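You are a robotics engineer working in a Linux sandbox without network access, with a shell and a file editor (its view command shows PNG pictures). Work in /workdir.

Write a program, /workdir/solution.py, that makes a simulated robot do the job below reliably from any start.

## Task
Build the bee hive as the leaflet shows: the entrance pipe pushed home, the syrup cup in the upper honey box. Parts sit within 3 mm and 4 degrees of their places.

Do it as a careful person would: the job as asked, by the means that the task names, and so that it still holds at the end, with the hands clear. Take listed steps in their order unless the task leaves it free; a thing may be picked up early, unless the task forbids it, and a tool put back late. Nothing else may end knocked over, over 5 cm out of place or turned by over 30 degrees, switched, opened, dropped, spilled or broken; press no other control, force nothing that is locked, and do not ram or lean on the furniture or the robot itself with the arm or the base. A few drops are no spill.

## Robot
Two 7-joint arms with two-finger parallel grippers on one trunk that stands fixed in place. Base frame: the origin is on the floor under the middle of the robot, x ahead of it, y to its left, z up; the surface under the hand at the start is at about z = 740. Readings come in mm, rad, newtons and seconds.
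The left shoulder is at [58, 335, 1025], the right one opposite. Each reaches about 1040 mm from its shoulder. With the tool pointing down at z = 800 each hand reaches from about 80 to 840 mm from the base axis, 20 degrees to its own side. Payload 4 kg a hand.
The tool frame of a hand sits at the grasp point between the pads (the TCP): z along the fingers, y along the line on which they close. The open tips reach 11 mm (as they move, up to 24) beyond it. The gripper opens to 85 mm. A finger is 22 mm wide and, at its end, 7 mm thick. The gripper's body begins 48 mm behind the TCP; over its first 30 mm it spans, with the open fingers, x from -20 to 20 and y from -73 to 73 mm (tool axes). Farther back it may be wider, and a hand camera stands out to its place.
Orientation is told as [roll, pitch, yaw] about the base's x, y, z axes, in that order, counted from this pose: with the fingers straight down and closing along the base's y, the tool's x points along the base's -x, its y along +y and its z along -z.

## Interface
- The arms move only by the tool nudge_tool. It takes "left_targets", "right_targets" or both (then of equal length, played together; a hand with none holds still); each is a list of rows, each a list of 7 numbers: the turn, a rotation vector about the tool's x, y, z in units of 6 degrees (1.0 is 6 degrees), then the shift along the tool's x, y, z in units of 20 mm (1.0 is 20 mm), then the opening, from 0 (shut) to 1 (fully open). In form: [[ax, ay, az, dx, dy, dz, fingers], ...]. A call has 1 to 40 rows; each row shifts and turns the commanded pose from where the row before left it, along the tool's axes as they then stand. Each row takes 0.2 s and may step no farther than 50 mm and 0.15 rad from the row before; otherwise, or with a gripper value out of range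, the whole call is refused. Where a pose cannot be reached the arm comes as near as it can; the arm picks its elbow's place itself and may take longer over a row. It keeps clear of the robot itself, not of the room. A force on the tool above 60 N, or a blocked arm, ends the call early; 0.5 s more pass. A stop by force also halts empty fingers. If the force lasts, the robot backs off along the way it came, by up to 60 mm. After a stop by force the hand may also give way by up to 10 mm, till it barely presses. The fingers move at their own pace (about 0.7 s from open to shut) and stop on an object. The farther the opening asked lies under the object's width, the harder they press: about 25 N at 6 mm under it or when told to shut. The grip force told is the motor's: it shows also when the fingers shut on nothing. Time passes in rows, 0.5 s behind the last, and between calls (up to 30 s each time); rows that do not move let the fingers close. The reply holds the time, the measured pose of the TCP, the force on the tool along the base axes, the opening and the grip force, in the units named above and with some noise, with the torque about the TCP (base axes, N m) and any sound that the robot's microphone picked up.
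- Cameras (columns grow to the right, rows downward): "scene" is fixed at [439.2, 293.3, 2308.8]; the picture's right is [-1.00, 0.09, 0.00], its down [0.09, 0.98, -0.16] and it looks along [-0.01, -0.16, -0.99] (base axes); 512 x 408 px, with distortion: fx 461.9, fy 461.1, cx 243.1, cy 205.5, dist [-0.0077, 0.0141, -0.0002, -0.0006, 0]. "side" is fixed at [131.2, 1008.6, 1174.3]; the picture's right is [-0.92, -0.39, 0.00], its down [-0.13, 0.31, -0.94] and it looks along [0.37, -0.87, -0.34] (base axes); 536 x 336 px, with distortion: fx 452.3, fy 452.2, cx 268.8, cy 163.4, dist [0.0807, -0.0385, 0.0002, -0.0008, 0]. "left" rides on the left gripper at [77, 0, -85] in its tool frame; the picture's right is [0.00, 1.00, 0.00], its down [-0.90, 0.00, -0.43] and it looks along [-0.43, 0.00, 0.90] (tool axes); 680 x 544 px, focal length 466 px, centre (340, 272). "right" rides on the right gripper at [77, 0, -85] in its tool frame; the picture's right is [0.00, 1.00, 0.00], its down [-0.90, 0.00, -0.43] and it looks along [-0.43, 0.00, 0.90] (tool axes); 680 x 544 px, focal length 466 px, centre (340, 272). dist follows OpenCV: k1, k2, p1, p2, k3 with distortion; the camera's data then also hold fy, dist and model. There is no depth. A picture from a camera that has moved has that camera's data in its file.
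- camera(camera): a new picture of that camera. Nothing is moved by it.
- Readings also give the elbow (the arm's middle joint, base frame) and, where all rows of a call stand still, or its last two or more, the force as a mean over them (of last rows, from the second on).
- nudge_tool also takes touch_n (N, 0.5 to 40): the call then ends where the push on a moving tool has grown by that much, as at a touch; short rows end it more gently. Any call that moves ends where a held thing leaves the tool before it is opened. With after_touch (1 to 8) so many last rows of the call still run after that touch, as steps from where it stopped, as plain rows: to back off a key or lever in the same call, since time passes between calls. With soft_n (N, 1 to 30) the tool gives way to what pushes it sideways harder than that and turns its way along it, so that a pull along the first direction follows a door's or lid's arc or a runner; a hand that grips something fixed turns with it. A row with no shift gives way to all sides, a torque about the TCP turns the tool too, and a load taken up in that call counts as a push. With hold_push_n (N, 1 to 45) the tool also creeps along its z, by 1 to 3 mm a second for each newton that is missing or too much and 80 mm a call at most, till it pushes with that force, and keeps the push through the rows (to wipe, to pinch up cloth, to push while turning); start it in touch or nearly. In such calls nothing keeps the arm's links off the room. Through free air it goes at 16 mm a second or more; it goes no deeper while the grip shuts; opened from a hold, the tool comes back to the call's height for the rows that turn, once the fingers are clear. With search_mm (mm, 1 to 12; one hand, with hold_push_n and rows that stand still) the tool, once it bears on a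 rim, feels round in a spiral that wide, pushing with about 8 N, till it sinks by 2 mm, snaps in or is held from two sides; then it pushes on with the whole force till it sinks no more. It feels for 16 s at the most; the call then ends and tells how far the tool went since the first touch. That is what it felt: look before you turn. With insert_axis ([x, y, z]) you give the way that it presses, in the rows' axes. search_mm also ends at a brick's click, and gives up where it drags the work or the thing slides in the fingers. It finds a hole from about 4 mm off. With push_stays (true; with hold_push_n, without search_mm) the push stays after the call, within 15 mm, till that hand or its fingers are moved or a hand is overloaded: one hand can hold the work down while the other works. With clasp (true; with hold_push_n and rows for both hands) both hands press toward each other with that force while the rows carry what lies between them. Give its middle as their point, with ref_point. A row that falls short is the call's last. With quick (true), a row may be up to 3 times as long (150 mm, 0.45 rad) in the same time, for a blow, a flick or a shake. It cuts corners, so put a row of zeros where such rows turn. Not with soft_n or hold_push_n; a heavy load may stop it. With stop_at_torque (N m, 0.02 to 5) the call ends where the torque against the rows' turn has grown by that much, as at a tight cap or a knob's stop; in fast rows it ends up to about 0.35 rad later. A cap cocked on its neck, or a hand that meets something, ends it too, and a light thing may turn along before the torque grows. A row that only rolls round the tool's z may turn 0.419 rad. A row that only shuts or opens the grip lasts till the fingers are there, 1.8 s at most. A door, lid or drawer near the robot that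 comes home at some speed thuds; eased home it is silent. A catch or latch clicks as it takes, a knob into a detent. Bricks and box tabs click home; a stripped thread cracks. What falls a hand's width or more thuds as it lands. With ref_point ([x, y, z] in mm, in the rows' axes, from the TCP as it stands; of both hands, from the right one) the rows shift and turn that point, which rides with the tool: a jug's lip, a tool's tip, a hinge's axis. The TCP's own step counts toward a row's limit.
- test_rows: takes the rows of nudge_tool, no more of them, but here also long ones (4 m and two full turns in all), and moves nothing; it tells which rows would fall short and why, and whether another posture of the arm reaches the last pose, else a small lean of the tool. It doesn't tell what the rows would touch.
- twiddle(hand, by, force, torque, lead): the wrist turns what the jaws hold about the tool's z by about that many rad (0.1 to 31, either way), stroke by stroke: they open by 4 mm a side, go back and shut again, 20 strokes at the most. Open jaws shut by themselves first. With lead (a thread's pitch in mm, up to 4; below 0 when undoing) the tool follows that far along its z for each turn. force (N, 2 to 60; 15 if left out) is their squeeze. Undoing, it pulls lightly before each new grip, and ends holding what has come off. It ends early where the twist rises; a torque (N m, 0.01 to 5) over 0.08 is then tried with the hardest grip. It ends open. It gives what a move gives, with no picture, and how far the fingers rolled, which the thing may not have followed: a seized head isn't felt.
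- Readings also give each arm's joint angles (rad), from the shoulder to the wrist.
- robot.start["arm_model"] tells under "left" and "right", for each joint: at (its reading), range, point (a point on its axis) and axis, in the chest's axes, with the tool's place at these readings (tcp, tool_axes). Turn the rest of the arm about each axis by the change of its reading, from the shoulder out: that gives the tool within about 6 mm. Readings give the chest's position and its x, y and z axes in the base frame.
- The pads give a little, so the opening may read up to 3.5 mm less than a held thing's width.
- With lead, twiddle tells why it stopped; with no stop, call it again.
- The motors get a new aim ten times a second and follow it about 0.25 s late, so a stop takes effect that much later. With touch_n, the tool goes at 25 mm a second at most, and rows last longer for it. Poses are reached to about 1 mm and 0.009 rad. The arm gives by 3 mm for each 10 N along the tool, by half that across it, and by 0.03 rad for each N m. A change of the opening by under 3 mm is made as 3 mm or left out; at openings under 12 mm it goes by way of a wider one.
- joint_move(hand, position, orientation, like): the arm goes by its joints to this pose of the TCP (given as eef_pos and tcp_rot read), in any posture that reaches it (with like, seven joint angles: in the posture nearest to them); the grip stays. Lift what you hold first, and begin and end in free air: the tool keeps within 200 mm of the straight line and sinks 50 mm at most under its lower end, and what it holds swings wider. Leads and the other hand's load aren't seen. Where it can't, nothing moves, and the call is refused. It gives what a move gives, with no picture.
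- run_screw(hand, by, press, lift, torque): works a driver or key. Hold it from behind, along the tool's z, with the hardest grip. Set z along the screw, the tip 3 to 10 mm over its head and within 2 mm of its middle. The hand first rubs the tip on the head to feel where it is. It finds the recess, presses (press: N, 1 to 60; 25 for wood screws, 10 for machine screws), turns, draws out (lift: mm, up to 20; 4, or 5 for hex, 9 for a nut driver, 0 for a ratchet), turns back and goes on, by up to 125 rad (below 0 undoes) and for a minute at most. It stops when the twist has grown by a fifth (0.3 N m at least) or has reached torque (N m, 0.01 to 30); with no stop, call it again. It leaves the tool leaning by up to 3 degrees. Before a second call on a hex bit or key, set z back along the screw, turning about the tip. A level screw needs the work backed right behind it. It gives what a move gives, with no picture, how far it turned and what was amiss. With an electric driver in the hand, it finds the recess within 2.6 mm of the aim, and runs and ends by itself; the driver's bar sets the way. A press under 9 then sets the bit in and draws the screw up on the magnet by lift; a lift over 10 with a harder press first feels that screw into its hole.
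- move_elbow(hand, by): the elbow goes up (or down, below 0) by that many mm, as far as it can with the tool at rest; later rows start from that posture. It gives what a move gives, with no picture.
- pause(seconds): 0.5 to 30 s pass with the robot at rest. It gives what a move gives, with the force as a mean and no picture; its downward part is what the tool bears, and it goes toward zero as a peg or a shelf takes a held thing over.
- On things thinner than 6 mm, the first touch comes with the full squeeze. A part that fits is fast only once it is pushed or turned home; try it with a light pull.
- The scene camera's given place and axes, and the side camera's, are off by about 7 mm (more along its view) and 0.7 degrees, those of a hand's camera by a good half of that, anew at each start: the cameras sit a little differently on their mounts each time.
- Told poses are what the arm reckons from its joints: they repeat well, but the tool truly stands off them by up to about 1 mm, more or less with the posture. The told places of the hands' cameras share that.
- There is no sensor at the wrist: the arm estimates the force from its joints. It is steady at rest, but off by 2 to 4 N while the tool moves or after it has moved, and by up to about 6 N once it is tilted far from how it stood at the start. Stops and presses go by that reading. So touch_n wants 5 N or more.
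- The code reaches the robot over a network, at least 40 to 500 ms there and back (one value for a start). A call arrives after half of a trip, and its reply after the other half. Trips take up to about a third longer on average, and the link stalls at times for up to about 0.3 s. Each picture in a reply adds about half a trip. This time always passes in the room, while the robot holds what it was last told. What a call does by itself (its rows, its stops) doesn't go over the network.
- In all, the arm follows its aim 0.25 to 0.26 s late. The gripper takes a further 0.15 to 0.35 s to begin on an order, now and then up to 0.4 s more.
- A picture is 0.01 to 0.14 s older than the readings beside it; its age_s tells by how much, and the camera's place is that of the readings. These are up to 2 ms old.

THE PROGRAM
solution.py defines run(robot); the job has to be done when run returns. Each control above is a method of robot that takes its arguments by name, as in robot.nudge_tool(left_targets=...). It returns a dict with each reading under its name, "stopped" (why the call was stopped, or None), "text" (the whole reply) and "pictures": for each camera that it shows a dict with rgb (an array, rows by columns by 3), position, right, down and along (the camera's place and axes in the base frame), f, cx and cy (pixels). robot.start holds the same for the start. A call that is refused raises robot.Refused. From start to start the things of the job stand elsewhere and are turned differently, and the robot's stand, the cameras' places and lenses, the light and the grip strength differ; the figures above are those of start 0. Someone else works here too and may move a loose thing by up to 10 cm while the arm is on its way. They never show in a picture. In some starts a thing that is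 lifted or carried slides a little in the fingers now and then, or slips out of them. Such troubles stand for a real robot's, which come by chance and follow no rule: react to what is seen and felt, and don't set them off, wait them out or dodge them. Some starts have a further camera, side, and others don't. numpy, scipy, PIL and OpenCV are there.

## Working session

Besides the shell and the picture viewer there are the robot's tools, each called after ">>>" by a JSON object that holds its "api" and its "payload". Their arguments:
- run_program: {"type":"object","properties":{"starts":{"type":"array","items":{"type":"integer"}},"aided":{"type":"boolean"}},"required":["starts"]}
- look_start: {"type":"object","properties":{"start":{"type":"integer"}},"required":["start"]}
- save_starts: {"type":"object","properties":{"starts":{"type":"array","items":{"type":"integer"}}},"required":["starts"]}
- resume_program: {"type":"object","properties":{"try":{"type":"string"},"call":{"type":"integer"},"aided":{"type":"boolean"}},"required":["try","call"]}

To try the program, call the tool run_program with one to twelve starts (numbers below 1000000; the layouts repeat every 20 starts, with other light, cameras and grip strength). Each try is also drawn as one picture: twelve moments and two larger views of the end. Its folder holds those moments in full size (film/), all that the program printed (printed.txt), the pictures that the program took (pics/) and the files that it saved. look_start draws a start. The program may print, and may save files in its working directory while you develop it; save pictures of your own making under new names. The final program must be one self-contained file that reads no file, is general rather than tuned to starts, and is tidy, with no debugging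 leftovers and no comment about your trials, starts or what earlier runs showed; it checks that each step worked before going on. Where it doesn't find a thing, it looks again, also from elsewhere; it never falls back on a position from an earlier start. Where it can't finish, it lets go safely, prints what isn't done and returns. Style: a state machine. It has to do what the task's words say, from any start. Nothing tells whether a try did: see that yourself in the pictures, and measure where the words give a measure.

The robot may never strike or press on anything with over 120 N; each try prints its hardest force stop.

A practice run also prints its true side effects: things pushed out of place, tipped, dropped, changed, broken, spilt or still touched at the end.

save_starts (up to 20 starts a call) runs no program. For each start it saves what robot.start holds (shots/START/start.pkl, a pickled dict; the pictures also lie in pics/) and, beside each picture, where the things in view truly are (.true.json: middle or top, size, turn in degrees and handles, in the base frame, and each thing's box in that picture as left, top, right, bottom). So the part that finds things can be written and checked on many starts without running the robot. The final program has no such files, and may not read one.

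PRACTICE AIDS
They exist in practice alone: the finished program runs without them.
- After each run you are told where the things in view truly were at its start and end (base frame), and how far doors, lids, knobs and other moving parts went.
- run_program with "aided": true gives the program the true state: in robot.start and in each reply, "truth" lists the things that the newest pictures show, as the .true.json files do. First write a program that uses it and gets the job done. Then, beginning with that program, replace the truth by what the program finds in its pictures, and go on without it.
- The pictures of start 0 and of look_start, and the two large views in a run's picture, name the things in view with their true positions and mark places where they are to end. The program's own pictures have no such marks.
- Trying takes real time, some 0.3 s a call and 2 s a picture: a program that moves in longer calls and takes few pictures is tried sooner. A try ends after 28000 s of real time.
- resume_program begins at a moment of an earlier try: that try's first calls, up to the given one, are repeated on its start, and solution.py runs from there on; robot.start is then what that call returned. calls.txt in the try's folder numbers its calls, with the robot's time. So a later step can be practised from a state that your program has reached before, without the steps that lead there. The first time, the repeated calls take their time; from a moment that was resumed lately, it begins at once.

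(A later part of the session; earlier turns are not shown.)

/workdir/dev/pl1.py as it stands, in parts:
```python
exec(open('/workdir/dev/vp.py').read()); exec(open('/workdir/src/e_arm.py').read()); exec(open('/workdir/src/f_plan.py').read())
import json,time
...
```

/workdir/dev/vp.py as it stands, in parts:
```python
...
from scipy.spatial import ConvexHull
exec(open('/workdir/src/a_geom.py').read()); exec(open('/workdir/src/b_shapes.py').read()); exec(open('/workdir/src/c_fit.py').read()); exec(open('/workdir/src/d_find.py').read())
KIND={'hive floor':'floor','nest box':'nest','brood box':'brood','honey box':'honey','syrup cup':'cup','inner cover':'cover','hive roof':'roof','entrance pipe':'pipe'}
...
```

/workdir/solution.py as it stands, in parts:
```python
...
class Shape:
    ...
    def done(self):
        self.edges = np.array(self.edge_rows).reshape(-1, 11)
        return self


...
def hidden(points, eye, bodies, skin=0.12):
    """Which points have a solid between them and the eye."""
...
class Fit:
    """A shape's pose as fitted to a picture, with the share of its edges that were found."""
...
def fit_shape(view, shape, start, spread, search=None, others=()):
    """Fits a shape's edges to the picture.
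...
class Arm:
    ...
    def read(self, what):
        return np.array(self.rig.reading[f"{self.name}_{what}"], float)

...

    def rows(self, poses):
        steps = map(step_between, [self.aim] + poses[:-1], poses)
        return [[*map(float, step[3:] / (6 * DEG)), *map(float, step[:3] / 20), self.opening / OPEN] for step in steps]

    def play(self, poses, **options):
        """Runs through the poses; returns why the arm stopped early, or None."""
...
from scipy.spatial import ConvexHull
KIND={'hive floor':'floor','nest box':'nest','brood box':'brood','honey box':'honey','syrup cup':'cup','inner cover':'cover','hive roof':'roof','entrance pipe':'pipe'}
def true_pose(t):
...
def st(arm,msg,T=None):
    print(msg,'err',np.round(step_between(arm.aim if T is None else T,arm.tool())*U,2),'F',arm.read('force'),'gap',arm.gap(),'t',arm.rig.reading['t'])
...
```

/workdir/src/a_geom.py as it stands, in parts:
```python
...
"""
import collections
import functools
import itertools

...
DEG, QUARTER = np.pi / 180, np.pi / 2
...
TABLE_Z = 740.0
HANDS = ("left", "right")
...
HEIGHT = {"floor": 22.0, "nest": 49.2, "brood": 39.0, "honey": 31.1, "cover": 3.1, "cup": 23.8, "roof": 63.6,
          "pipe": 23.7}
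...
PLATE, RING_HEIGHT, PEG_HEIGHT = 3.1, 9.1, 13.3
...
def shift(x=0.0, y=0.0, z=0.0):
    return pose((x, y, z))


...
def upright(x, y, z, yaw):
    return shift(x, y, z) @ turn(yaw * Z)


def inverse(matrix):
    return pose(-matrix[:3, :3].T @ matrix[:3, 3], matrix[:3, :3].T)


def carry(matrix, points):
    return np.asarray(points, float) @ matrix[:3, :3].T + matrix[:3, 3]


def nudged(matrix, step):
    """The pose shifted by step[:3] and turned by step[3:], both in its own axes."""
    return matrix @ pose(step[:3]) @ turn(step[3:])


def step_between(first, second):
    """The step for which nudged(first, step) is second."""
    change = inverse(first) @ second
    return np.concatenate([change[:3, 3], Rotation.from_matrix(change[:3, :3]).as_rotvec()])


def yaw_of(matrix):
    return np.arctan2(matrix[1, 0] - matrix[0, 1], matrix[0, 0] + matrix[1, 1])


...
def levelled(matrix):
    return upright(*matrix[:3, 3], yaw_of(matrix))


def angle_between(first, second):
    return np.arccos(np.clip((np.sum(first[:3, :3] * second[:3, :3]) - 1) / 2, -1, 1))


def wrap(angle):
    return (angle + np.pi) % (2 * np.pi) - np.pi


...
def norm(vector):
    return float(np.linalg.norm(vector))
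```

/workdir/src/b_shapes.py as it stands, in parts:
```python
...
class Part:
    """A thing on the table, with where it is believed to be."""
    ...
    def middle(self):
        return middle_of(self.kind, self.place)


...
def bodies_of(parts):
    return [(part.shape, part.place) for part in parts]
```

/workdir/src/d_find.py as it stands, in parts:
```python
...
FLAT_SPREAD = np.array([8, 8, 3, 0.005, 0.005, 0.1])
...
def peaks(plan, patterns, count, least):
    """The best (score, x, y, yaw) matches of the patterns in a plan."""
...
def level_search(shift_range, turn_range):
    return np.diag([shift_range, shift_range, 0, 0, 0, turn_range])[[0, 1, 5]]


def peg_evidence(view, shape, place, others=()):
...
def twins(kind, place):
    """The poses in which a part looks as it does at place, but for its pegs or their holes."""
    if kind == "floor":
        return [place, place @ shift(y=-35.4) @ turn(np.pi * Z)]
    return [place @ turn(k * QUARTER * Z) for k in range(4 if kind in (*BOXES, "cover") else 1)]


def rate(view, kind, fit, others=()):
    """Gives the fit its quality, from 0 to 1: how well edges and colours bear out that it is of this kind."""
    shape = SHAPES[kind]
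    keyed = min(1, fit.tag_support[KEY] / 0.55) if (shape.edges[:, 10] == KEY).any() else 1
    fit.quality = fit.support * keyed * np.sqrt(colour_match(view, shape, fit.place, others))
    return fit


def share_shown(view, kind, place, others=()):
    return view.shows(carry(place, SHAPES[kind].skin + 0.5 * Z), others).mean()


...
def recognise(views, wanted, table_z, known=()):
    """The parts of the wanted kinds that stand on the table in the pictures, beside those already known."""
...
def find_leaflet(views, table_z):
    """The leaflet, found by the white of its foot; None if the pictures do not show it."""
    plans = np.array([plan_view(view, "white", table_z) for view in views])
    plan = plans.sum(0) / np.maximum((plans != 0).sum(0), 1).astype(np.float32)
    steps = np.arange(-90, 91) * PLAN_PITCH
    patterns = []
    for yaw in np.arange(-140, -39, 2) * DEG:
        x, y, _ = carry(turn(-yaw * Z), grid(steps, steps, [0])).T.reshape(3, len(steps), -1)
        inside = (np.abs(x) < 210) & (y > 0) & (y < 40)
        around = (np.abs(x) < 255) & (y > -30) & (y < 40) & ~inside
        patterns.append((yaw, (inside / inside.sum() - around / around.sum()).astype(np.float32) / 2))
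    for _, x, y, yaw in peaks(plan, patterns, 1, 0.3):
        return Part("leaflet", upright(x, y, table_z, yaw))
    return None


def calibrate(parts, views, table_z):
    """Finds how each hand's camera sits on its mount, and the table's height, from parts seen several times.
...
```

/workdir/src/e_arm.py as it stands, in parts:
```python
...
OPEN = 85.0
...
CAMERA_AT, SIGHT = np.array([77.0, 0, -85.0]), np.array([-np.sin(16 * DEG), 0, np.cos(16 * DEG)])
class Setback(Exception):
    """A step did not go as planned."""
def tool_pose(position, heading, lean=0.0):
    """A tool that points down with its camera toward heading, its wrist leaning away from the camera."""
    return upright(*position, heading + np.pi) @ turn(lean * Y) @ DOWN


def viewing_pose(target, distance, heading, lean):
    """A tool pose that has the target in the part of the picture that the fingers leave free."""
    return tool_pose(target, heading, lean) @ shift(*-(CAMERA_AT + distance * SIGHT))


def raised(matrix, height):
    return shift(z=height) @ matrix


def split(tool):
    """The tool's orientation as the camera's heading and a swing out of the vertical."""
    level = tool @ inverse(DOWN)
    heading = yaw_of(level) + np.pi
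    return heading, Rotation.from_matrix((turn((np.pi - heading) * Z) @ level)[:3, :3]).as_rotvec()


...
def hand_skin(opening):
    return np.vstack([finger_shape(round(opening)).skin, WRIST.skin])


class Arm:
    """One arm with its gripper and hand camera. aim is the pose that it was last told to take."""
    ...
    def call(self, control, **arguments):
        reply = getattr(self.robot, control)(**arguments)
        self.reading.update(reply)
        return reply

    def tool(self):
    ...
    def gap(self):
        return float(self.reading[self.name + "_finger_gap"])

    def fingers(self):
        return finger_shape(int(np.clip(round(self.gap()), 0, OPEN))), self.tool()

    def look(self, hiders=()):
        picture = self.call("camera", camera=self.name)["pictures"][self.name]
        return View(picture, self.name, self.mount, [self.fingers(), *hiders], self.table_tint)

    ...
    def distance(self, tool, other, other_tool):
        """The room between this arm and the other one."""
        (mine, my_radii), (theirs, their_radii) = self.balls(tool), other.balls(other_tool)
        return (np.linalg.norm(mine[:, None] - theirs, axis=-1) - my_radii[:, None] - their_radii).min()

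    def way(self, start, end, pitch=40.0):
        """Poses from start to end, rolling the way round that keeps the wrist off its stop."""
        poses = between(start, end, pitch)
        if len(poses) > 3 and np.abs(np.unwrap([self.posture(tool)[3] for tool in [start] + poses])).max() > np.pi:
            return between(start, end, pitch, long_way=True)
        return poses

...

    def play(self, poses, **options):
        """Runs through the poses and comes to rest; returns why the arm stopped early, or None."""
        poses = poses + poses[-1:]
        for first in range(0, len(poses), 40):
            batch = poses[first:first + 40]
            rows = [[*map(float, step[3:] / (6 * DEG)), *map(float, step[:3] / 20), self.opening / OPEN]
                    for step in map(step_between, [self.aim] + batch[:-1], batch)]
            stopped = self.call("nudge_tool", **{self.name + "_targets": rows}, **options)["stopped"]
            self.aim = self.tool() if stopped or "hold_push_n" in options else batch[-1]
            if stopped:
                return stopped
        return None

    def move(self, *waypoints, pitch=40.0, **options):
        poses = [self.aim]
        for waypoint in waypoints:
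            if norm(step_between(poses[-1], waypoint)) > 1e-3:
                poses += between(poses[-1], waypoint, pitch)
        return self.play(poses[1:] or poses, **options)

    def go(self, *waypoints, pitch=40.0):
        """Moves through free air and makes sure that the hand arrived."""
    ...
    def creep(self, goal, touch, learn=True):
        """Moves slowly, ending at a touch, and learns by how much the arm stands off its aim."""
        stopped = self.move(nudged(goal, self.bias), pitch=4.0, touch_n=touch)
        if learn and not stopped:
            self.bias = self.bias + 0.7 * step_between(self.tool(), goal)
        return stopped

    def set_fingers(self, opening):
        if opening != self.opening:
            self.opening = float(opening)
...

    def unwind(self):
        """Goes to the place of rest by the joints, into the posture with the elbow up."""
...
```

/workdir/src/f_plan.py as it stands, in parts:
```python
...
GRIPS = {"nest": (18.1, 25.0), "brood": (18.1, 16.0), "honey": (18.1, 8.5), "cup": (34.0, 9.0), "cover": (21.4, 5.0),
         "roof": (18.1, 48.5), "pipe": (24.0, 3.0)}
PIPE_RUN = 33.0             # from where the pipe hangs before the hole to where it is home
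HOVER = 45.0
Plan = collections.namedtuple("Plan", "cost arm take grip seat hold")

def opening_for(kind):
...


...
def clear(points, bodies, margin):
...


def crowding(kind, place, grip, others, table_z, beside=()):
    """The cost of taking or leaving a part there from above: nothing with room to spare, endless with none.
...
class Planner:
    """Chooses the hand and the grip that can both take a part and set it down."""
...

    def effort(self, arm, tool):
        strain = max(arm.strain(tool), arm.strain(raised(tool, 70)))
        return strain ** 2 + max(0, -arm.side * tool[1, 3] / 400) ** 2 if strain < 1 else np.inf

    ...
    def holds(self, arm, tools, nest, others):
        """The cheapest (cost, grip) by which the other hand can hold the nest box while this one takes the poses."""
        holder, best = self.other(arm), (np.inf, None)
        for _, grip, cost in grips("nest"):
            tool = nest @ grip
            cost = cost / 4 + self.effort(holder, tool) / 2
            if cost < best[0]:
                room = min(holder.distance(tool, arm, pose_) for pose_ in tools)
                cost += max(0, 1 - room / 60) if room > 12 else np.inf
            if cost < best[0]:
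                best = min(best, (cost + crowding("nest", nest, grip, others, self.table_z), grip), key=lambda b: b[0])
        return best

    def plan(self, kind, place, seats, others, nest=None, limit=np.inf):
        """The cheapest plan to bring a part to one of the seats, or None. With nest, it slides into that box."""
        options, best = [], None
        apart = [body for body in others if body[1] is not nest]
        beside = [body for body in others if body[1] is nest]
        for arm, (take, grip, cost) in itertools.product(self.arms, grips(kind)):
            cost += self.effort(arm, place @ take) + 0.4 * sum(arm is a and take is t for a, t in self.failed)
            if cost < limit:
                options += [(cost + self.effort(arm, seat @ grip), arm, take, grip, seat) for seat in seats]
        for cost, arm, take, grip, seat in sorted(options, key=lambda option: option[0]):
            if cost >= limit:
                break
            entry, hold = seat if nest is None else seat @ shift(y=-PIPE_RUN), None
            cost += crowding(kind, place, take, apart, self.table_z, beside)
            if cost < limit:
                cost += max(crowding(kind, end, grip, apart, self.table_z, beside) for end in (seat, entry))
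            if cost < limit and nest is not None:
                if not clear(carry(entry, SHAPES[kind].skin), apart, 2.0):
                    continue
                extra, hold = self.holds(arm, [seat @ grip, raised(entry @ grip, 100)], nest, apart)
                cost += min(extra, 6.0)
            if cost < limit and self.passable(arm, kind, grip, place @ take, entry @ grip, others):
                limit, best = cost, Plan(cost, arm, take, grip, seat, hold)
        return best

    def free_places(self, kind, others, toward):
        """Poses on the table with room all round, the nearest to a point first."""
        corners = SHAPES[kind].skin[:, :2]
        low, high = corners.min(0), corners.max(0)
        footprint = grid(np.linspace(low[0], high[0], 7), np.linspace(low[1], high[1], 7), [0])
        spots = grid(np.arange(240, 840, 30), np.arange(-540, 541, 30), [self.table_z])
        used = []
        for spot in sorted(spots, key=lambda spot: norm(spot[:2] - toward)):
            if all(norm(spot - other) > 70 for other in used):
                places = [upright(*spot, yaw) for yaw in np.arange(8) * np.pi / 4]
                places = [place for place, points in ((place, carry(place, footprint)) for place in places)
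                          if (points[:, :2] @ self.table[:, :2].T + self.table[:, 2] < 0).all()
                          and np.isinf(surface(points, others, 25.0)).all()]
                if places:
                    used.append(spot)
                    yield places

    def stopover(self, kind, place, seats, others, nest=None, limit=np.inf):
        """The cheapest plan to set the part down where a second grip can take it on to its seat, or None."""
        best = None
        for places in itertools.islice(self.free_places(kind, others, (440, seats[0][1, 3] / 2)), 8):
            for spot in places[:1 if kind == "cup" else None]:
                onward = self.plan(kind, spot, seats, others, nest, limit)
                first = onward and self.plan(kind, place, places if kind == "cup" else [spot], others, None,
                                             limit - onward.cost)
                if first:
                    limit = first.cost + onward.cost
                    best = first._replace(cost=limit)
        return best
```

```bash
cd /workdir && cat > src/g_build.py <<'EOF'
# ---------------------------------------------------------------- the job

STEPS = ("floor", "nest", "pipe", "brood", "honey", "honey", "cup", "cover", "roof")
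NAMES = {"floor": "hive floor", "nest": "nest box", "pipe": "entrance pipe", "brood": "brood box",
         "honey": "honey box", "cup": "syrup cup", "cover": "inner cover", "roof": "roof"}
STOREY = {"floor": 22.0, "nest": 49.7, "brood": 39.7, "honey": 31.7, "cover": 3.1}
PIPE_HOME = shift(0, -76.1, 11.5)
SETBACKS_PER_STEP = 7

# Views of the left half of the table, mirrored for the right: x and y looked at, heading and lean in degrees.
FIRST_SWEEP = ((560, 520, 90, 10), (560, 300, 90, 10), (560, 80, 90, 10), (760, 100, 0, 30), (760, 440, 0, 30),
               (520, 420, -90, 0), (400, 150, -30, 10))
SECOND_SWEEP = ((380, 560, 60, 10), (640, 680, 45, 25), (900, 520, 10, 35), (880, 240, -10, 35), (660, 240, -45, 15),
                (560, -20, -40, 15), (320, 300, -90, 0), (300, 0, -70, 10))


class Builder:
    """The state machine. Each state is a method that returns the next state, or raises Setback."""

    def __init__(self, robot):
        reading = dict(robot.start)
        self.refused = robot.Refused
        self.arms = [Arm(robot, reading, name) for name in HANDS]
        self.table_z, self.planner = TABLE_Z, None
        self.built, self.loose, self.leaflet = [], [], []
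        self.part = self.plan = None        # the part in work and the plan for it
        self.held = None                    # its pose in the tool frame while it is in the hand
        self.origin = None                  # where it was taken from
        self.final = True                   # whether the plan takes it to the hive or to a stopover
        self.setbacks = 0

    def run(self):
        state = self.survey
        while state:
            DBG.state(self, state)  #dbg
            try:
                state = state()
            except (Setback, self.refused) as trouble:
                print(f"Setback: {trouble}")
                self.setbacks += 1
                state = self.recover if self.setbacks <= SETBACKS_PER_STEP else self.give_up

    # ------------------------------------------------------------ states

    def survey(self):
        """Finds all parts and the leaflet, and calibrates the hand cameras on them."""
        for arm in self.arms:
            arm.go(raised(arm.aim, max(0, arm.rest[2, 3] - arm.aim[2, 3])))
            arm.unwind()
        views = self.sweep(FIRST_SWEEP)
        parts = recognise(views, STEPS, self.table_z)
        if len(parts) < len(STEPS):
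            views += self.sweep(SECOND_SWEEP)
            parts = recognise(views, STEPS, self.table_z)
        if not any(part.kind == "floor" for part in parts):
            raise Setback("the hive floor is not to be seen")
        for _ in range(2):
            mounts, self.table_z = calibrate(parts, views, self.table_z)
        for arm, mount in zip(self.arms, mounts):
            arm.mount = mount
        for part in parts:
            part.place[2, 3] = self.table_z
        self.built = [part for part in parts if part.kind == "floor"]
        self.loose = [part for part in parts if part.kind != "floor"]
        self.leaflet = find_leaflet(views, self.table_z)
        self.planner = Planner(self.arms, self.table_z, np.vstack([carry(p.place, p.shape.skin) for p in parts]))
        return self.choose

    def choose(self):
        """Picks the next part of the leaflet and a plan for it."""
        if len(self.built) == len(STEPS):
            return self.finish
        kind = STEPS[len(self.built)]
        for part in [part for part in self.loose if not part.sure]:
            self.sight(self.nearest_arm(part.middle()), part, needed=part is self.part)
        if self.part is None:
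            if sum(part.kind == kind for part in self.loose) < STEPS[len(self.built):].count(kind):
                self.loose += recognise(self.sweep(FIRST_SWEEP + SECOND_SWEEP), [kind], self.table_z, self.things())
            choices = [part for part in self.loose if part.kind == kind]
            if not choices:
                raise Setback(f"no {NAMES[kind]} is to be seen")
            self.part = min(choices, key=lambda part: norm(part.middle() - self.built[0].middle()))
        self.make_plan()
        return self.inspect

    def inspect(self):
        """Measures the hive and the part with the hand that is to do the work."""
        plan, before = self.plan, (self.carrier().place, self.part.place)
        self.send_to_rest(self.planner.other(plan.arm))
        if self.final:
            self.sight(plan.arm, self.carrier(), plan.seat @ plan.grip)
        self.sight(plan.arm, self.part, self.part.place @ plan.take)
        changes = map(step_between, before, (self.carrier().place, self.part.place))
        if any(norm(step[:3]) > 12 or norm(step[3:]) > 0.15 for step in changes) \
                or not all(part.sure for part in self.loose):
            return self.choose
        self.make_plan(plan.arm)
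        return self.pick

    def pick(self):
        """Takes the part, and looks whether it hangs in the hand as it should."""
        arm, part = self.plan.arm, self.part
        self.take_hold(arm, part, self.plan.take)
        self.origin = part.place
        self.held = inverse(self.plan.grip) if self.plan.swung else inverse(arm.tool()) @ part.place
        if self.final and self.in_entrance():
            return self.brace
        arm.go(raised(arm.aim, 20), pitch=7.0)
        arm.go(raised(arm.aim, 30), pitch=15.0)
        self.examine(arm)
        return self.bring

    def bring(self):
        """Carries the part to just over its place, and checks both."""
        arm = self.plan.arm
        self.travel(arm, self.tool_for(raised(self.entry(), HOVER)))
        if self.final and self.part.kind == "pipe":
            return self.brace
        self.examine(arm, self.final)
        return self.set_down

    def set_down(self):
        """Lowers the part until it bears on its seat, over the pegs or into the ring."""
        arm, small = self.plan.arm, self.part.kind in ("cup", "pipe")
        heights = (25, 15, 10) if small or not self.final else (32, 23, 18)
        for attempt in range(3):
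            if attempt:
                arm.go(self.tool_for(raised(self.seat(), HOVER)), pitch=10.0)
                self.examine(arm, self.final)
            if any(arm.creep(self.tool_for(raised(self.seat(), height)), 12) for height in heights):
                self.check_grip(arm)
                continue
            DBG.aligned(self)  #dbg
            arm.creep(self.tool_for(raised(self.seat(), -4)), 22 if self.final and not small else 10, learn=False)
            self.check_grip(arm)
            if self.final and attempt and self.height_left() > 2.5:
                arm.play([arm.aim], hold_push_n=10, search_mm=3, insert_axis=(-Z @ arm.aim[:3, :3]).tolist())
            DBG.log("left", round(self.height_left(), 1), "F", arm.force().round(0))  #dbg
            if self.height_left() < 2.5:
                return self.release
        raise Setback(f"the {NAMES[self.part.kind]} does not go down onto its place")

    def brace(self):
        """Holds the nest box down by a wall with the other hand, so that the hive cannot slide."""
        if self.plan.hold is not None:
            holder = self.planner.other(self.plan.arm)
            self.take_hold(holder, self.carrier(), self.plan.hold)
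            holder.move(raised(holder.aim, -3), pitch=1.5)
        return self.push_home

    def push_home(self):
        """Slides the pipe into the entrance until its head bears on the wall."""
        arm = self.plan.arm
        for first_force in (14, 25, 45):
            self.examine(arm, True)
            if not self.in_entrance():
                if any(arm.creep(self.tool_for(raised(self.entry(), height)), 12) for height in (12, 0)):
                    raise Setback("the way before the entrance is blocked")
                self.examine(arm, True)
                arm.creep(self.tool_for(self.entry()), 12)
                DBG.aligned(self)  #dbg
            if self.slide_in(arm, first_force):
                return self.release
            arm.go(self.tool_for(self.entry()), pitch=4.0)
        raise Setback("the pipe does not enter its hole")

    def release(self):
        """Opens the hand, and the holding hand too, and draws them off upward."""
        arm = self.plan.arm
        self.part.place = self.seat() if self.final else levelled(arm.tool() @ self.held)
        if not self.final:
            self.part.place[2, 3] = self.table_z
        arm.move(nudged(arm.tool(), arm.bias) if self.part.kind != "pipe" else arm.aim)
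        self.let_go(arm)
        self.let_go(self.planner.other(arm))
        if self.final:
            return self.verify
        self.part.sure = False
        return self.choose

    def verify(self):
        """Looks whether the part sits where the leaflet shows it."""
        arm, part, small = self.plan.arm, self.part, self.part.kind in ("cup", "pipe")
        self.send_to_rest(self.planner.other(arm))
        for _ in range(2):
            view = self.look_at(arm, part, arm.aim, 170 if small else 250, again=_ > 0)
            if small:
                self.refine(view, self.carrier())
            spread = np.array([3, 3, 1.5 if small else 3, 0.03, 0.03, 0.04])
            fit = self.fit(view, part, self.seat(), spread, level_search(5, 2 * DEG))
            miss = step_between(self.seat(), fit.place)
            DBG.log("verify", DBG.fmt(miss), round(fit.quality, 2), fit.count)  #dbg
            if fit.quality > 0.45:
                break
        limits = {"pipe": (2.5, 2.0, 3, 0.09, 1, 0.07), "cup": (2.5, 2.5, 3, 0.07, 0.07, 7)}
        if fit.quality < 0.45 or (np.abs(miss) > limits.get(part.kind, (4.5, 4.5, 3, 0.04, 0.04, 0.05))).any():
            raise Setback(f"the {NAMES[part.kind]} does not sit right")
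        print(f"The {NAMES[part.kind]} is in place.")
        part.place = self.seat() if small else levelled(fit.place)
        self.loose.remove(part)
        self.built.append(part)
        self.part, self.setbacks, self.planner.failed = None, 0, []
        DBG.errors(self)  #dbg
        return self.choose

    def recover(self):
        """Frees the hands, setting down what is still held, and starts the step anew."""
        if self.planner is None:
            return self.survey
        if self.plan:
            arm = self.plan.arm
            self.planner.failed.append((arm, self.plan.take))
            self.let_go(self.planner.other(arm))
            if self.held is not None and self.gripping(arm, self.part) and not self.in_entrance():
                return self.put_aside
            if self.held is not None and not self.in_entrance():
                self.part.place = levelled(arm.tool() @ self.held)
                self.part.place[2, 3] = self.table_z
            self.let_go(arm)
        if self.part:
            self.part.sure = False
        return self.choose

    def put_aside(self):
        """Carries the part in the hand to a free place on the table."""
        arm, others = self.plan.arm, self.bodies(self.part)
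        spots = itertools.islice(self.planner.free_places(self.part.kind, others, self.origin[:2, 3]), 6)
        costs = [(self.planner.effort(arm, spot @ self.plan.grip) + norm(spot - self.origin) / 300
                  + crowding(self.part.kind, spot, self.plan.grip, others, self.table_z), spot)
                 for places in spots for spot in places]
        cost, spot = min(costs, key=lambda entry: entry[0], default=(np.inf, None))
        self.plan, self.final = self.plan._replace(seat=spot if np.isfinite(cost) else self.origin), False
        return self.bring

    def give_up(self):
        """Lowers what is held until it rests, lets go, and tells what is not done."""
        print("Not done: " + ", ".join(NAMES[kind] for kind in STEPS[len(self.built):]) + ".")
        for arm in self.arms:
            with contextlib.suppress(Setback, self.refused):
                if self.held is not None and arm is self.plan.arm and not self.in_entrance():
                    self.travel(arm, self.tool_for(raised(self.origin, HOVER)))
            with contextlib.suppress(Setback, self.refused):
                if self.held is not None and arm is self.plan.arm and not self.in_entrance():
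                    arm.creep(raised(arm.aim, self.table_z - (arm.aim @ self.held)[2, 3]), 10)
                self.let_go(arm)
                self.send_to_rest(arm)
        return None

    def finish(self):
        for arm in self.arms:
            self.send_to_rest(arm)
        print("The hive is built.")
        return None

    # ------------------------------------------------------------ what is where

    def things(self):
        return self.built + self.loose + self.leaflet

    def bodies(self, without=None):
        in_hand = self.part if self.held is not None else None
        return bodies_of(thing for thing in self.things() if thing is not without and thing is not in_hand)

    def carrier(self):
        """The built part that the next one goes onto or into."""
        return next(part for part in reversed(self.built) if part.kind in STOREY)

    def seats(self):
        carrier, kind = self.carrier(), self.part.kind
        if kind == "pipe":
            return [carrier.place @ PIPE_HOME]
        count = {"cup": 16, "roof": 2}.get(kind, 1)
        height = PLATE if kind == "cup" else STOREY[carrier.kind]
        return [carrier.place @ upright(0, 0, height, 2 * np.pi * k / count) for k in range(count)]

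    def seat(self):
        """Where the plan takes the part, by the newest measure of the hive."""
        if not self.final:
            return self.plan.seat
        return min(self.seats(), key=lambda seat: angle_between(seat, self.plan.seat))

    def entry(self):
        return self.seat() @ shift(y=-PIPE_RUN) if self.final and self.part.kind == "pipe" else self.seat()

    def in_entrance(self):
        if self.part.kind != "pipe" or self.carrier().kind != "nest":
            return False
        place = self.part.place if self.held is None else self.plan.arm.tool() @ self.held
        x, y, z = step_between(self.seats()[0], place)[:3]
        return abs(x) < 4 and abs(z) < 5 and -23 < y < 5

    def tool_for(self, place):
        return place @ inverse(self.held)

    def height_left(self):
        return (self.plan.arm.tool() @ self.held)[2, 3] - self.seat()[2, 3]

    def nearest_arm(self, point):
        return min(self.arms, key=lambda arm: norm(arm.shoulder - point))

    def make_plan(self, arm=None):
        """Plans the part's way to the hive, by a stopover where no single grip serves well."""
        kind, others, planner = self.part.kind, self.bodies(self.part), self.planner
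        task = (kind, self.part.place, self.seats(), others, self.carrier().place if kind == "pipe" else None)
        for _ in range(6):
            plan = direct = planner.plan(*task, favourite=arm)
            if (plan is None or plan.cost > 3) and not self.in_entrance():
                plan = planner.stopover(*task, limit=plan.cost - 1 if plan else np.inf, favourite=arm) or plan
            if plan is None:
                raise Setback(f"no grip reaches the {NAMES[kind]} and its place")
            self.plan, self.final = plan, plan is direct
            DBG.log("plan", kind, plan.arm.name, round(plan.cost, 2), self.final, np.round(split(plan.take)[1] / DEG), plan.hold is not None)  #dbg
            if plan.arm is not arm or planner.confirmed(plan, self.part.place, self.entry()):
                break
            planner.failed += [(plan.arm, plan.take)] * 4
        if arm not in (None, plan.arm):
            raise Setback("the other hand has to take over")

    # ------------------------------------------------------------ looking

    def sweep(self, spots):
        """Pictures of the whole table from high up."""
        views = []
        for arm in self.arms:
            self.send_to_rest(self.arms[arm is self.arms[0]])
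            arm.set_fingers(OPEN)
            own = []
            for x, y, heading, lean in spots:
                goal = viewing_pose((x, arm.side * y, self.table_z + 20), 440, arm.side * heading * DEG, lean * DEG)
                self.travel(arm, goal)
                own.append(arm.look())
                DBG.save(own[-1], "sweep")  #dbg
            if arm.table_tint is None:
                arm.table_tint = np.median([view.table_tint for view in own], axis=0)
            for view in own:
                view.table_tint = arm.table_tint
            self.send_to_rest(arm)
            views += own
        return views

    def look_at(self, arm, part, like=None, distance=250, again=False):
        """A picture of the part from a clear, easy pose; again asks for another side than the last time."""
        other, like = self.planner.other(arm), arm.aim if like is None else like
        target, others = part.middle() + HEIGHT[part.kind] / 2 * Z, self.bodies(part)
        options, outline = [], carry(part.place, part.shape.skin[::6]) + Z
        for k, lean, more in itertools.product(range(16), np.arange(0, 51, 10) * DEG, (0, 70, 140)):
            tool = viewing_pose(target, distance + more, split(like)[0] + k * np.pi / 8, lean)
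            turned = angle_between(tool, like)
            options.append((2 * self.planner.effort(arm, tool, 0) + 0.4 * abs(turned - 1.2 * again) + lean ** 2
                            + more / 100, tool))
        limit, best = np.inf, None
        for cost, tool in sorted(options, key=lambda option: option[0]):
            if cost >= limit:
                break
            cost += 3 * hidden(outline, carry(tool, CAMERA_AT), others).mean()
            if cost < limit and clear(carry(tool, hand_skin(OPEN)), self.bodies(), 22.0) \
                    and arm.distance(tool, other, other.rest) > 25:
                limit, best = cost, tool
        if best is None:
            raise Setback(f"the {arm.name} hand cannot get a view of the {NAMES[part.kind]}")
        self.send_to_rest(other)
        self.travel(arm, best, OPEN)
        view = arm.look()
        DBG.save(view, "at_" + part.kind)  #dbg
        return view

    def fit(self, view, part, start, spread, search):
        others = self.bodies(part)
        if self.held is not None and part is not self.part:
            others.append((self.part.shape, self.plan.arm.tool() @ self.held))
        search = search[:2] if part.kind == "cup" and self.held is None else search
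        return rate(view, part.kind, fit_shape(view, part.shape, start, spread, search, others), others)

    def move_to(self, part, place):
        """Notes a part's new pose; the hive moves as one."""
        change = levelled(place) @ inverse(part.place)
        for member in self.built if part in self.built else ():
            member.place = levelled(change @ member.place)
        if part not in self.built:
            part.place, part.sure = place, True

    def refine(self, view, part, reach=10.0, least=60):
        """Fits a part near where it is believed to be; returns whether it is there."""
        small = part.kind in ("cup", "pipe")
        spread = np.array([5, 5, 0.4 if small else 1.5, 0.003, 0.003, 0.1])
        fit = self.fit(view, part, part.place, spread, level_search(reach, reach * (1.2 if small else 0.4) * DEG))
        DBG.fitted(self, part, fit)  #dbg
        if fit.quality < 0.45 or fit.count < (least / 2 if small else least):
            return False
        self.move_to(part, fit.place)
        return True

    def sight(self, arm, part, like=None, needed=True):
        """Measures a part from close by, searching for it if it is not where it was."""
        for attempt in range(4):
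            view = self.look_at(arm, part, like, again=attempt == 2)
            if self.refine(view, part):
                if part in self.loose:
                    others = self.bodies(part)
                    part.place = max(twins(part.kind, part.place), key=lambda twin: peg_evidence(
                        view, part.shape, twin, others) + 1.5 * (angle_between(twin, part.place) < 0.1))
                return self.glance(view, part)
            if not self.search(part, [view]) and attempt:
                wide = [self.look_at(arm, part, distance=420, again=k > 0) for k in range(2)]
                if not self.search(part, wide) and not self.search(part, self.sweep(FIRST_SWEEP + SECOND_SWEEP)):
                    break
            if self.planner.effort(arm, tool_pose(part.middle() + 150 * Z, 0, 0.5)) > 3:
                arm = self.nearest_arm(part.middle())
        part.sure = True
        if needed:
            raise Setback(f"the {NAMES[part.kind]} is not to be found")

    def search(self, part, views):
        """Looks through the pictures for a part that was moved or dropped; returns whether it is there."""
        together = self.built if part in self.built else [part]
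        known = [thing for thing in self.built + self.loose if thing not in together and thing.sure]
        found = recognise(views, [part.kind], part.place[2, 3] if part in self.built else self.table_z, known)
        DBG.log("search", part.kind, [(f.place[:3, 3].round(), round(f.worth, 2)) for f in found])  #dbg
        if found:
            self.move_to(part, found[0].place)
        return bool(found)

    def glance(self, view, sighted):
        """Notes which other loose parts in the picture are no longer where they were."""
        for part in self.loose:
            if part is not sighted and share_shown(view, part.kind, part.place, self.bodies(part)) > 0.75:
                fit = self.fit(view, part, part.place, FLAT_SPREAD, level_search(10, 4 * DEG))
                part.sure = fit.quality > 0.35
                if not part.sure: DBG.log("unsure", part.kind, round(fit.support, 2), round(fit.quality, 2))  #dbg

    def examine(self, arm, with_hive=False):
        """Measures how the part hangs in the hand, and checks that the hive is still below it."""
        self.check_grip(arm)
        other = self.planner.other(arm)
        view, part = arm.look([other.fingers()]), self.part
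        DBG.save(view, "held_" + part.kind)  #dbg
        pads = inverse(self.held) @ shift(z=15)
        axes = np.array([step_between(np.eye(4), pads @ nudged(np.eye(4), step) @ inverse(pads))
                         for step in 1e-3 * np.eye(6)]) * 1e3
        spread = np.array([4, 1, 5, 0.03, 0.06, 0.03])[:, None] * axes
        best = Fit(None)
        for ranges in ((3, 4, 0.04), (7, 12, 0.12), (15, 15, 0.3)):
            if best.support < 0.65:
                fit = self.fit(view, part, arm.tool() @ self.held, spread, np.array(ranges)[:, None] * axes[[0, 2, 4]])
                best = max(best, fit, key=lambda fit: fit.support)
        DBG.inhand(self, best)  #dbg
        if best.support < 0.45:
            raise Setback(f"the {NAMES[part.kind]} does not hang in the hand as it should")
        self.held = inverse(arm.tool()) @ best.place
        if with_hive:
            carrier = self.carrier()
            fit = self.fit(view, carrier, carrier.place, np.array([2, 2, 1, 0.003, 0.003, 0.02]),
                           level_search(3, 0.02))
            DBG.fitted(self, carrier, fit)  #dbg
            if fit.count > 25 and fit.support < 0.3:
                raise Setback("the hive is not where it was")
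            if part.kind in ("cup", "pipe") and fit.support > 0.55 and fit.count > 90:
                self.move_to(carrier, fit.place)

    # ------------------------------------------------------------ moving

    def travel(self, arm, goal, opening=None):
        """Goes to the goal over everything on the table, with the fingers at the opening from half way up."""
        carrying = self.held is not None and arm is self.plan.arm
        skin = hand_skin(max(arm.gap(), opening or 0))
        if carrying:
            skin = np.vstack([skin, carry(self.held, self.part.shape.skin)])
        lowest = self.table_z + (80 if self.planner else 285)
        route = arm.route(arm.aim, goal, skin, self.bodies(), lowest)
        if opening is not None and opening != arm.opening:
            if route[0][2, 3] > arm.aim[2, 3] + 1:
                arm.go(route[0])
            arm.opening = float(opening)
        arm.go(*route, pitch=25.0 if carrying else 40.0)

    def send_to_rest(self, arm):
        if norm(step_between(arm.aim, arm.rest)) > 6:
            self.travel(arm, arm.rest)

    def gripping(self, arm, part):
        return arm.opening < GRIPS[part.kind][0] and abs(arm.gap() - GRIPS[part.kind][0]) < 5

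    def check_grip(self, arm):
        if not self.gripping(arm, self.part):
            raise Setback(f"the {NAMES[self.part.kind]} has left the hand")

    def take_hold(self, arm, part, grip):
        """Comes down on the part, after a last look from just above it, and closes the fingers."""
        self.travel(arm, raised(part.place @ grip, HOVER), opening_for(part.kind))
        view = arm.look([self.planner.other(arm).fingers()])
        DBG.save(view, "over_" + part.kind)  #dbg
        if not self.refine(view, part, 4.0, 40):
            raise Setback(f"the {NAMES[part.kind]} is not where it was")
        for height in (28, 12, 0):
            if arm.creep(raised(part.place @ grip, height), 12) and (arm.tool() - part.place @ grip)[2, 3] > 3:
                raise Setback(f"the fingers met something on their way to the {NAMES[part.kind]}")
        arm.set_fingers(max(0, GRIPS[part.kind][0] - 12))
        arm.play([arm.aim])
        DBG.log("gap", arm.gap(), "F", arm.force().round(0), DBG.fmt(step_between(part.place @ grip, arm.tool())))  #dbg
        if not self.gripping(arm, part):
            raise Setback(f"the fingers did not close on the {NAMES[part.kind]}")

    def let_go(self, arm):
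        """Opens a hand that is low or shut, and lifts it clear."""
        if self.held is not None and arm is self.plan.arm:
            self.held, opening = None, opening_for(self.part.kind)
        elif arm.opening < GRIPS["nest"][0]:
            opening = opening_for("nest")
            arm.move(arm.tool())
        else:
            return
        arm.set_fingers(opening)
        arm.go(raised(arm.aim, 30), pitch=8.0)

    def slide_in(self, arm, first_force):
        """Pushes the pipe along its hole in small steps while the holding hand stays put.

        Returns whether it is inside. first_force is the most that is tried before the tip has entered.
        """
        holder, seat = self.planner.other(arm), self.seat()
        anchor, axis, free_force = holder.tool(), seat[:3, 1], arm.force()
        along = np.concatenate([axis @ arm.aim[:3, :3], np.zeros(3)])
        lead = step_between(seat, arm.tool() @ self.held)[1]
        while lead < 30:
            lead += 3
            home = holder.tool() @ inverse(anchor) @ seat if self.plan.hold is not None else seat
            goal = self.tool_for(home @ shift(y=lead))
            stopped = arm.move(nudged(goal, arm.bias), pitch=1.5)
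            self.check_grip(arm)
            miss = step_between(arm.tool(), goal)
            arm.bias = arm.bias + 0.4 * (miss - (miss @ along) * along)
            if self.plan.hold is not None:
                slip = step_between(holder.tool(), anchor)
                if norm(slip[:3]) > 0.7:
                    holder.move(nudged(holder.aim, 0.7 * slip))
                home = holder.tool() @ inverse(anchor) @ seat
            out, push = -step_between(home, arm.tool() @ self.held)[1], (free_force - arm.force()) @ axis
            DBG.log(f"<{out:.1f} {push:.0f}N>", end="")  #dbg
            if stopped or push > (first_force if out > 20 else 45 if out > 1.5 else 11) or out < -6:
                break
        self.move_to(self.carrier(), home @ inverse(PIPE_HOME))
        arm.move(self.tool_for(home @ shift(y=min(lead, 2 - out))) @ nudged(np.eye(4), arm.bias), pitch=2.0)
        return out < 18


def run(robot):
    Builder(robot).run()
EOF
python3 - <<'EOF'
s=open('/workdir/src/f_plan.py').read()
s=s.replace('"cost arm take grip seat hold"','"cost arm take grip swung seat hold"')
s=s.replace("Plan(cost, arm, take, grip, seat, hold)","Plan(cost, arm, take, grip, not np.allclose(take, grip), seat, hold)")
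s=s.replace('''    def effort(self, arm, tool):
        strain = max(arm.strain(tool), arm.strain(raised(tool, 70)))
''','''    def effort(self, arm, tool, lift=70):
        strain = max(arm.strain(tool), arm.strain(raised(tool, lift)) if lift else 0)
''')
s=s.replace("nest=None, limit=np.inf):\n        \"\"\"The cheapest plan to bring","nest=None, limit=np.inf, favourite=None):\n        \"\"\"The cheapest plan to bring")
s=s.replace("            if cost < limit:\n                options +=","            cost += 0.5 * (favourite not in (None, arm))\n            if cost < limit:\n                options +=")
s=s.replace("def stopover(self, kind, place, seats, others, nest=None, limit=np.inf):","def stopover(self, kind, place, seats, others, nest=None, limit=np.inf, favourite=None):")
s=s.replace("limit - onward.cost)","limit - onward.cost, favourite)")
s=s.replace('''    def free_places(''','''    def confirmed(self, plan, place, entry):
        """Whether the robot agrees that the hand reaches all along the plan."""
        arm, take, end = plan.arm, place @ plan.take, entry @ plan.grip
        corners = [arm.aim, raised(take, HOVER), take, raised(take, HOVER), raised(end, HOVER), end]
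        poses = [arm.aim]
        for start, goal in zip(corners, corners[1:]):
            poses += arm.way(start, goal, 100.0)[::-4][::-1]
        reply = arm.robot.test_rows(**{arm.name + "_targets": arm.rows(poses[1:41])})
        if "fall short" in reply["text"]: DBG.log(reply["text"][:300])  #dbg
        return "fall short" not in reply["text"]

    def free_places(''')
open('/workdir/src/f_plan.py','w').write(s)
s=open('/workdir/src/e_arm.py').read()
s=s.replace('''    def play(self''','''    def rows(self, poses):
        return [[*map(float, step[3:] / (6 * DEG)), *map(float, step[:3] / 20), self.opening / OPEN]
                for step in map(step_between, [self.aim] + poses[:-1], poses)]

    def play(self''')
s=s.replace('''            rows = [[*map(float, step[3:] / (6 * DEG)), *map(float, step[:3] / 20), self.opening / OPEN]
                    for step in map(step_between, [self.aim] + batch[:-1], batch)]
''','').replace('{self.name + "_targets": rows}','{self.name + "_targets": self.rows(batch)}')
s=s.replace('''    def fingers(self):''','''    def force(self):
        return np.array(self.reading[self.name + "_force"], float)

    def fingers(self):''')
s=s.replace('''        self.reading.update(reply)
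''','''        self.reading.update(reply)
        DBG.reply(self, control, reply)  #dbg
''')
open('/workdir/src/e_arm.py','w').write(s)
s=open('/workdir/src/d_find.py').read()
s=s.replace('''"""The leaflet, found by the white of its foot; None if the pictures do not show it."""''','''"""A list with the leaflet, found by the white of its foot, or an empty one."""''')
s=s.replace('''    for _, x, y, yaw in peaks(plan, patterns, 1, 0.3):
        return Part("leaflet", upright(x, y, table_z, yaw))
    return None
''','''    return [Part("leaflet", upright(x, y, table_z, yaw)) for _, x, y, yaw in peaks(plan, patterns, 1, 0.3)]
''')
open('/workdir/src/d_find.py','w').write(s)
s=open('/workdir/src/a_geom.py').read()
s=s.replace("import collections\n","import collections\nimport contextlib\n")
open('/workdir/src/a_geom.py','w').write(s)
EOF
cat > dev/dbg.py <<'EOF'


import pickle, time as _time
class _Dbg:
    KIND={'hive floor':'floor','nest box':'nest','brood box':'brood','honey box':'honey','syrup cup':'cup','inner cover':'cover','hive roof':'roof','entrance pipe':'pipe'}
    def __init__(s): s.n=0; s.f=None; s.truth=None; s.t=0; s.b=None; s.calls=0; s.last=None
    def log(s,*a,end='\n'):
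        if s.f is None: s.f=open('log.txt','w')
        print('   ',*a,end=end,file=s.f,flush=True)
    def fmt(s,v): return '['+' '.join(f'{x:.1f}' for x in v*np.array([1,1,1,57.3,57.3,57.3])[:len(v)])+']'
    def state(s,b,st): s.b=b; s.log(f"\n== {st.__name__} {b.part.kind if b.part else ''} t={s.t} call={s.calls} cpu={_time.process_time():.0f}")
    def reply(s,arm,control,r):
        s.calls+=1; s.t=r.get('t',s.t)
        if r.get('truth') and control=='camera': s.truth=r['truth']
        if control=='camera': s.last=(r['pictures'][arm.name],{k:v for k,v in arm.reading.items() if k not in('pictures','arm_model')})
        if r.get('stopped'): s.log('STOP',arm.name,r['stopped'][:160])
        for l in r['text'].split('\n'):
            if any(w in l for w in('sound','heard','click','thud','fell short','falls short','felt')): s.log('TEXT',l[:200])
    def save(s,view,name):
        s.n+=1; b=s.b; pic=dict(s.last[0]); pic['rgb']=cv2.imencode('.png',np.ascontiguousarray(pic['rgb']))[1].tobytes()
        pickle.dump({'pic':pic,'read':s.last[1],'hand':view.hand,'camera':view.camera,'tint':view.table_tint,'held':b.held,'table_z':b.table_z,
                     'things':[(t.kind,t.place,t is b.part,t in b.built) for t in b.things()]},open(f'v{s.n:03d}_{name}.pkl','wb'))
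        if name!='sweep': s.log(f'pic {s.n} {name} {view.hand} call={s.calls}')
    def true(s,kind,place):
        c=[t for t in s.truth or [] if s.KIND.get(t['name'])==kind]
        if not c: return ''
        off={'floor':(0,-17.5),'pipe':(0,12.5)}.get(kind,(0,0)); m=carry(place,(*off,HEIGHT[kind]/2)); t=min(c,key=lambda t:norm(np.array(t['centre'])-m))
        return f"true-est {s.fmt(np.r_[np.array(t['centre'][:2])-m[:2],t['foot_top_z'][0]-place[2,3]])} yaw {wrap(t['yaw']*DEG-yaw_of(place))/DEG:.1f} tilt {t['tilt']}"
    def fitted(s,b,part,fit): s.log('fit',part.kind,s.fmt(step_between(part.place,fit.place)),f'sup {fit.support:.2f} q {fit.quality:.2f} n {fit.count}',s.true(part.kind,fit.place))
    def inhand(s,b,fit):
        if fit.place is None: return s.log('inhand none')
        T=b.plan.arm.tool(); d=inverse(T)@fit.place@inverse(b.held)
        s.log('inhand',b.part.kind,s.fmt(step_between(np.eye(4),d)),f'sup {fit.support:.2f} n {fit.count}',s.true(b.part.kind,fit.place))
    def aligned(s,b): s.log('aligned',s.fmt(step_between(b.entry(),b.plan.arm.tool()@b.held)),'bias',s.fmt(b.plan.arm.bias))
    def errors(s,b): s.log('built',[(t['name'][:5],t['centre'],t['yaw'],t['foot_top_z'][0]) for t in s.truth or [] if norm(np.array(t['centre'][:2])-b.built[0].place[:2,3])<100])
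DBG=_Dbg()
_print=print
def print(*a,**k):
    if 'file' in k: return _print(*a,**k)
    DBG.log('PRINT',*a)
    if 'Setback' in str(a[0]) or 'Not done' in str(a[0]) or 'built' in str(a[0]): _print(*[str(x)[:150] for x in a],**k)
EOF
cat > build.py <<'EOF'
import sys,glob
s=''.join(open(f).read() for f in sorted(glob.glob('/workdir/src/*.py')))
if len(sys.argv)>1 and sys.argv[1]=='final':
    s=''.join(l for l in s.splitlines(True) if not l.rstrip().endswith('#dbg'))
else:
    s+=open('/workdir/dev/dbg.py').read()
open('/workdir/solution.py','w').write(s); compile(s,'solution.py','exec'); print(len(s.splitlines()),'lines')
EOF
python3 build.py && python3 -c "
import solution" && python3 -m pyflakes solution.py 2>&1 | head
```

```text
1666 lines
python3.13: No module named pyflakes
```

>>> {"api": "run_program", "payload": {"starts": [0], "aided": true}}

```text
start 0: the program ran to its end; ended at 525 s after 253 calls; force stops 0; side effects: none; picture: runs/011_start0/film.png
truly, at the start (base frame, mm): hive floor middle [374.0, -8.0, 757.0], turned 67.0 degrees; nest box middle [380.0, 243.0, 771.0], turned 92.0 degrees; brood box middle [573.0, -87.0, 766.0], turned -125.0 degrees; honey box middle [371.0, -195.0, 762.0], turned 74.0 degrees; honey box middle [601.0, 212.0, 762.0], turned 114.0 degrees; syrup cup middle [418.0, 402.0, 752.0], turned -5.0 degrees; inner cover middle [559.0, 482.0, 750.0], turned -139.0 degrees; hive roof middle [522.0, -441.0, 772.0], turned 139.0 degrees; entrance pipe middle [301.0, -398.0, 752.0], turned 7.0 degrees
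truly, at the end (base frame, mm): hive floor middle [374.0, -8.0, 757.0], turned 67.0 degrees; nest box middle [357.0, -1.0, 793.0], turned 66.0 degrees; brood box middle [573.0, -87.0, 766.0], turned -125.0 degrees; honey box middle [371.0, -195.0, 762.0], turned 74.0 degrees; honey box middle [601.0, 212.0, 762.0], turned 114.0 degrees; syrup cup middle [418.0, 402.0, 752.0], turned -5.0 degrees; inner cover middle [559.0, 482.0, 750.0], turned -139.0 degrees; hive roof middle [522.0, -441.0, 772.0], turned 139.0 degrees; entrance pipe middle [301.0, -398.0, 752.0], turned 7.0 degrees
Setback: the nest box is not to be found
Setback: the nest box is not to be found
Setback: the nest box is not to be found
Setback: the nest box is not to be found
Setback: the nest box is not to be found
Setback: the nest box is not to be found
Setback: the nest box is not to be found
Setback: the nest box is not to be found
Not done: entrance pipe, brood box, honey box, honey box, syrup cup, inner cover, roof.
```

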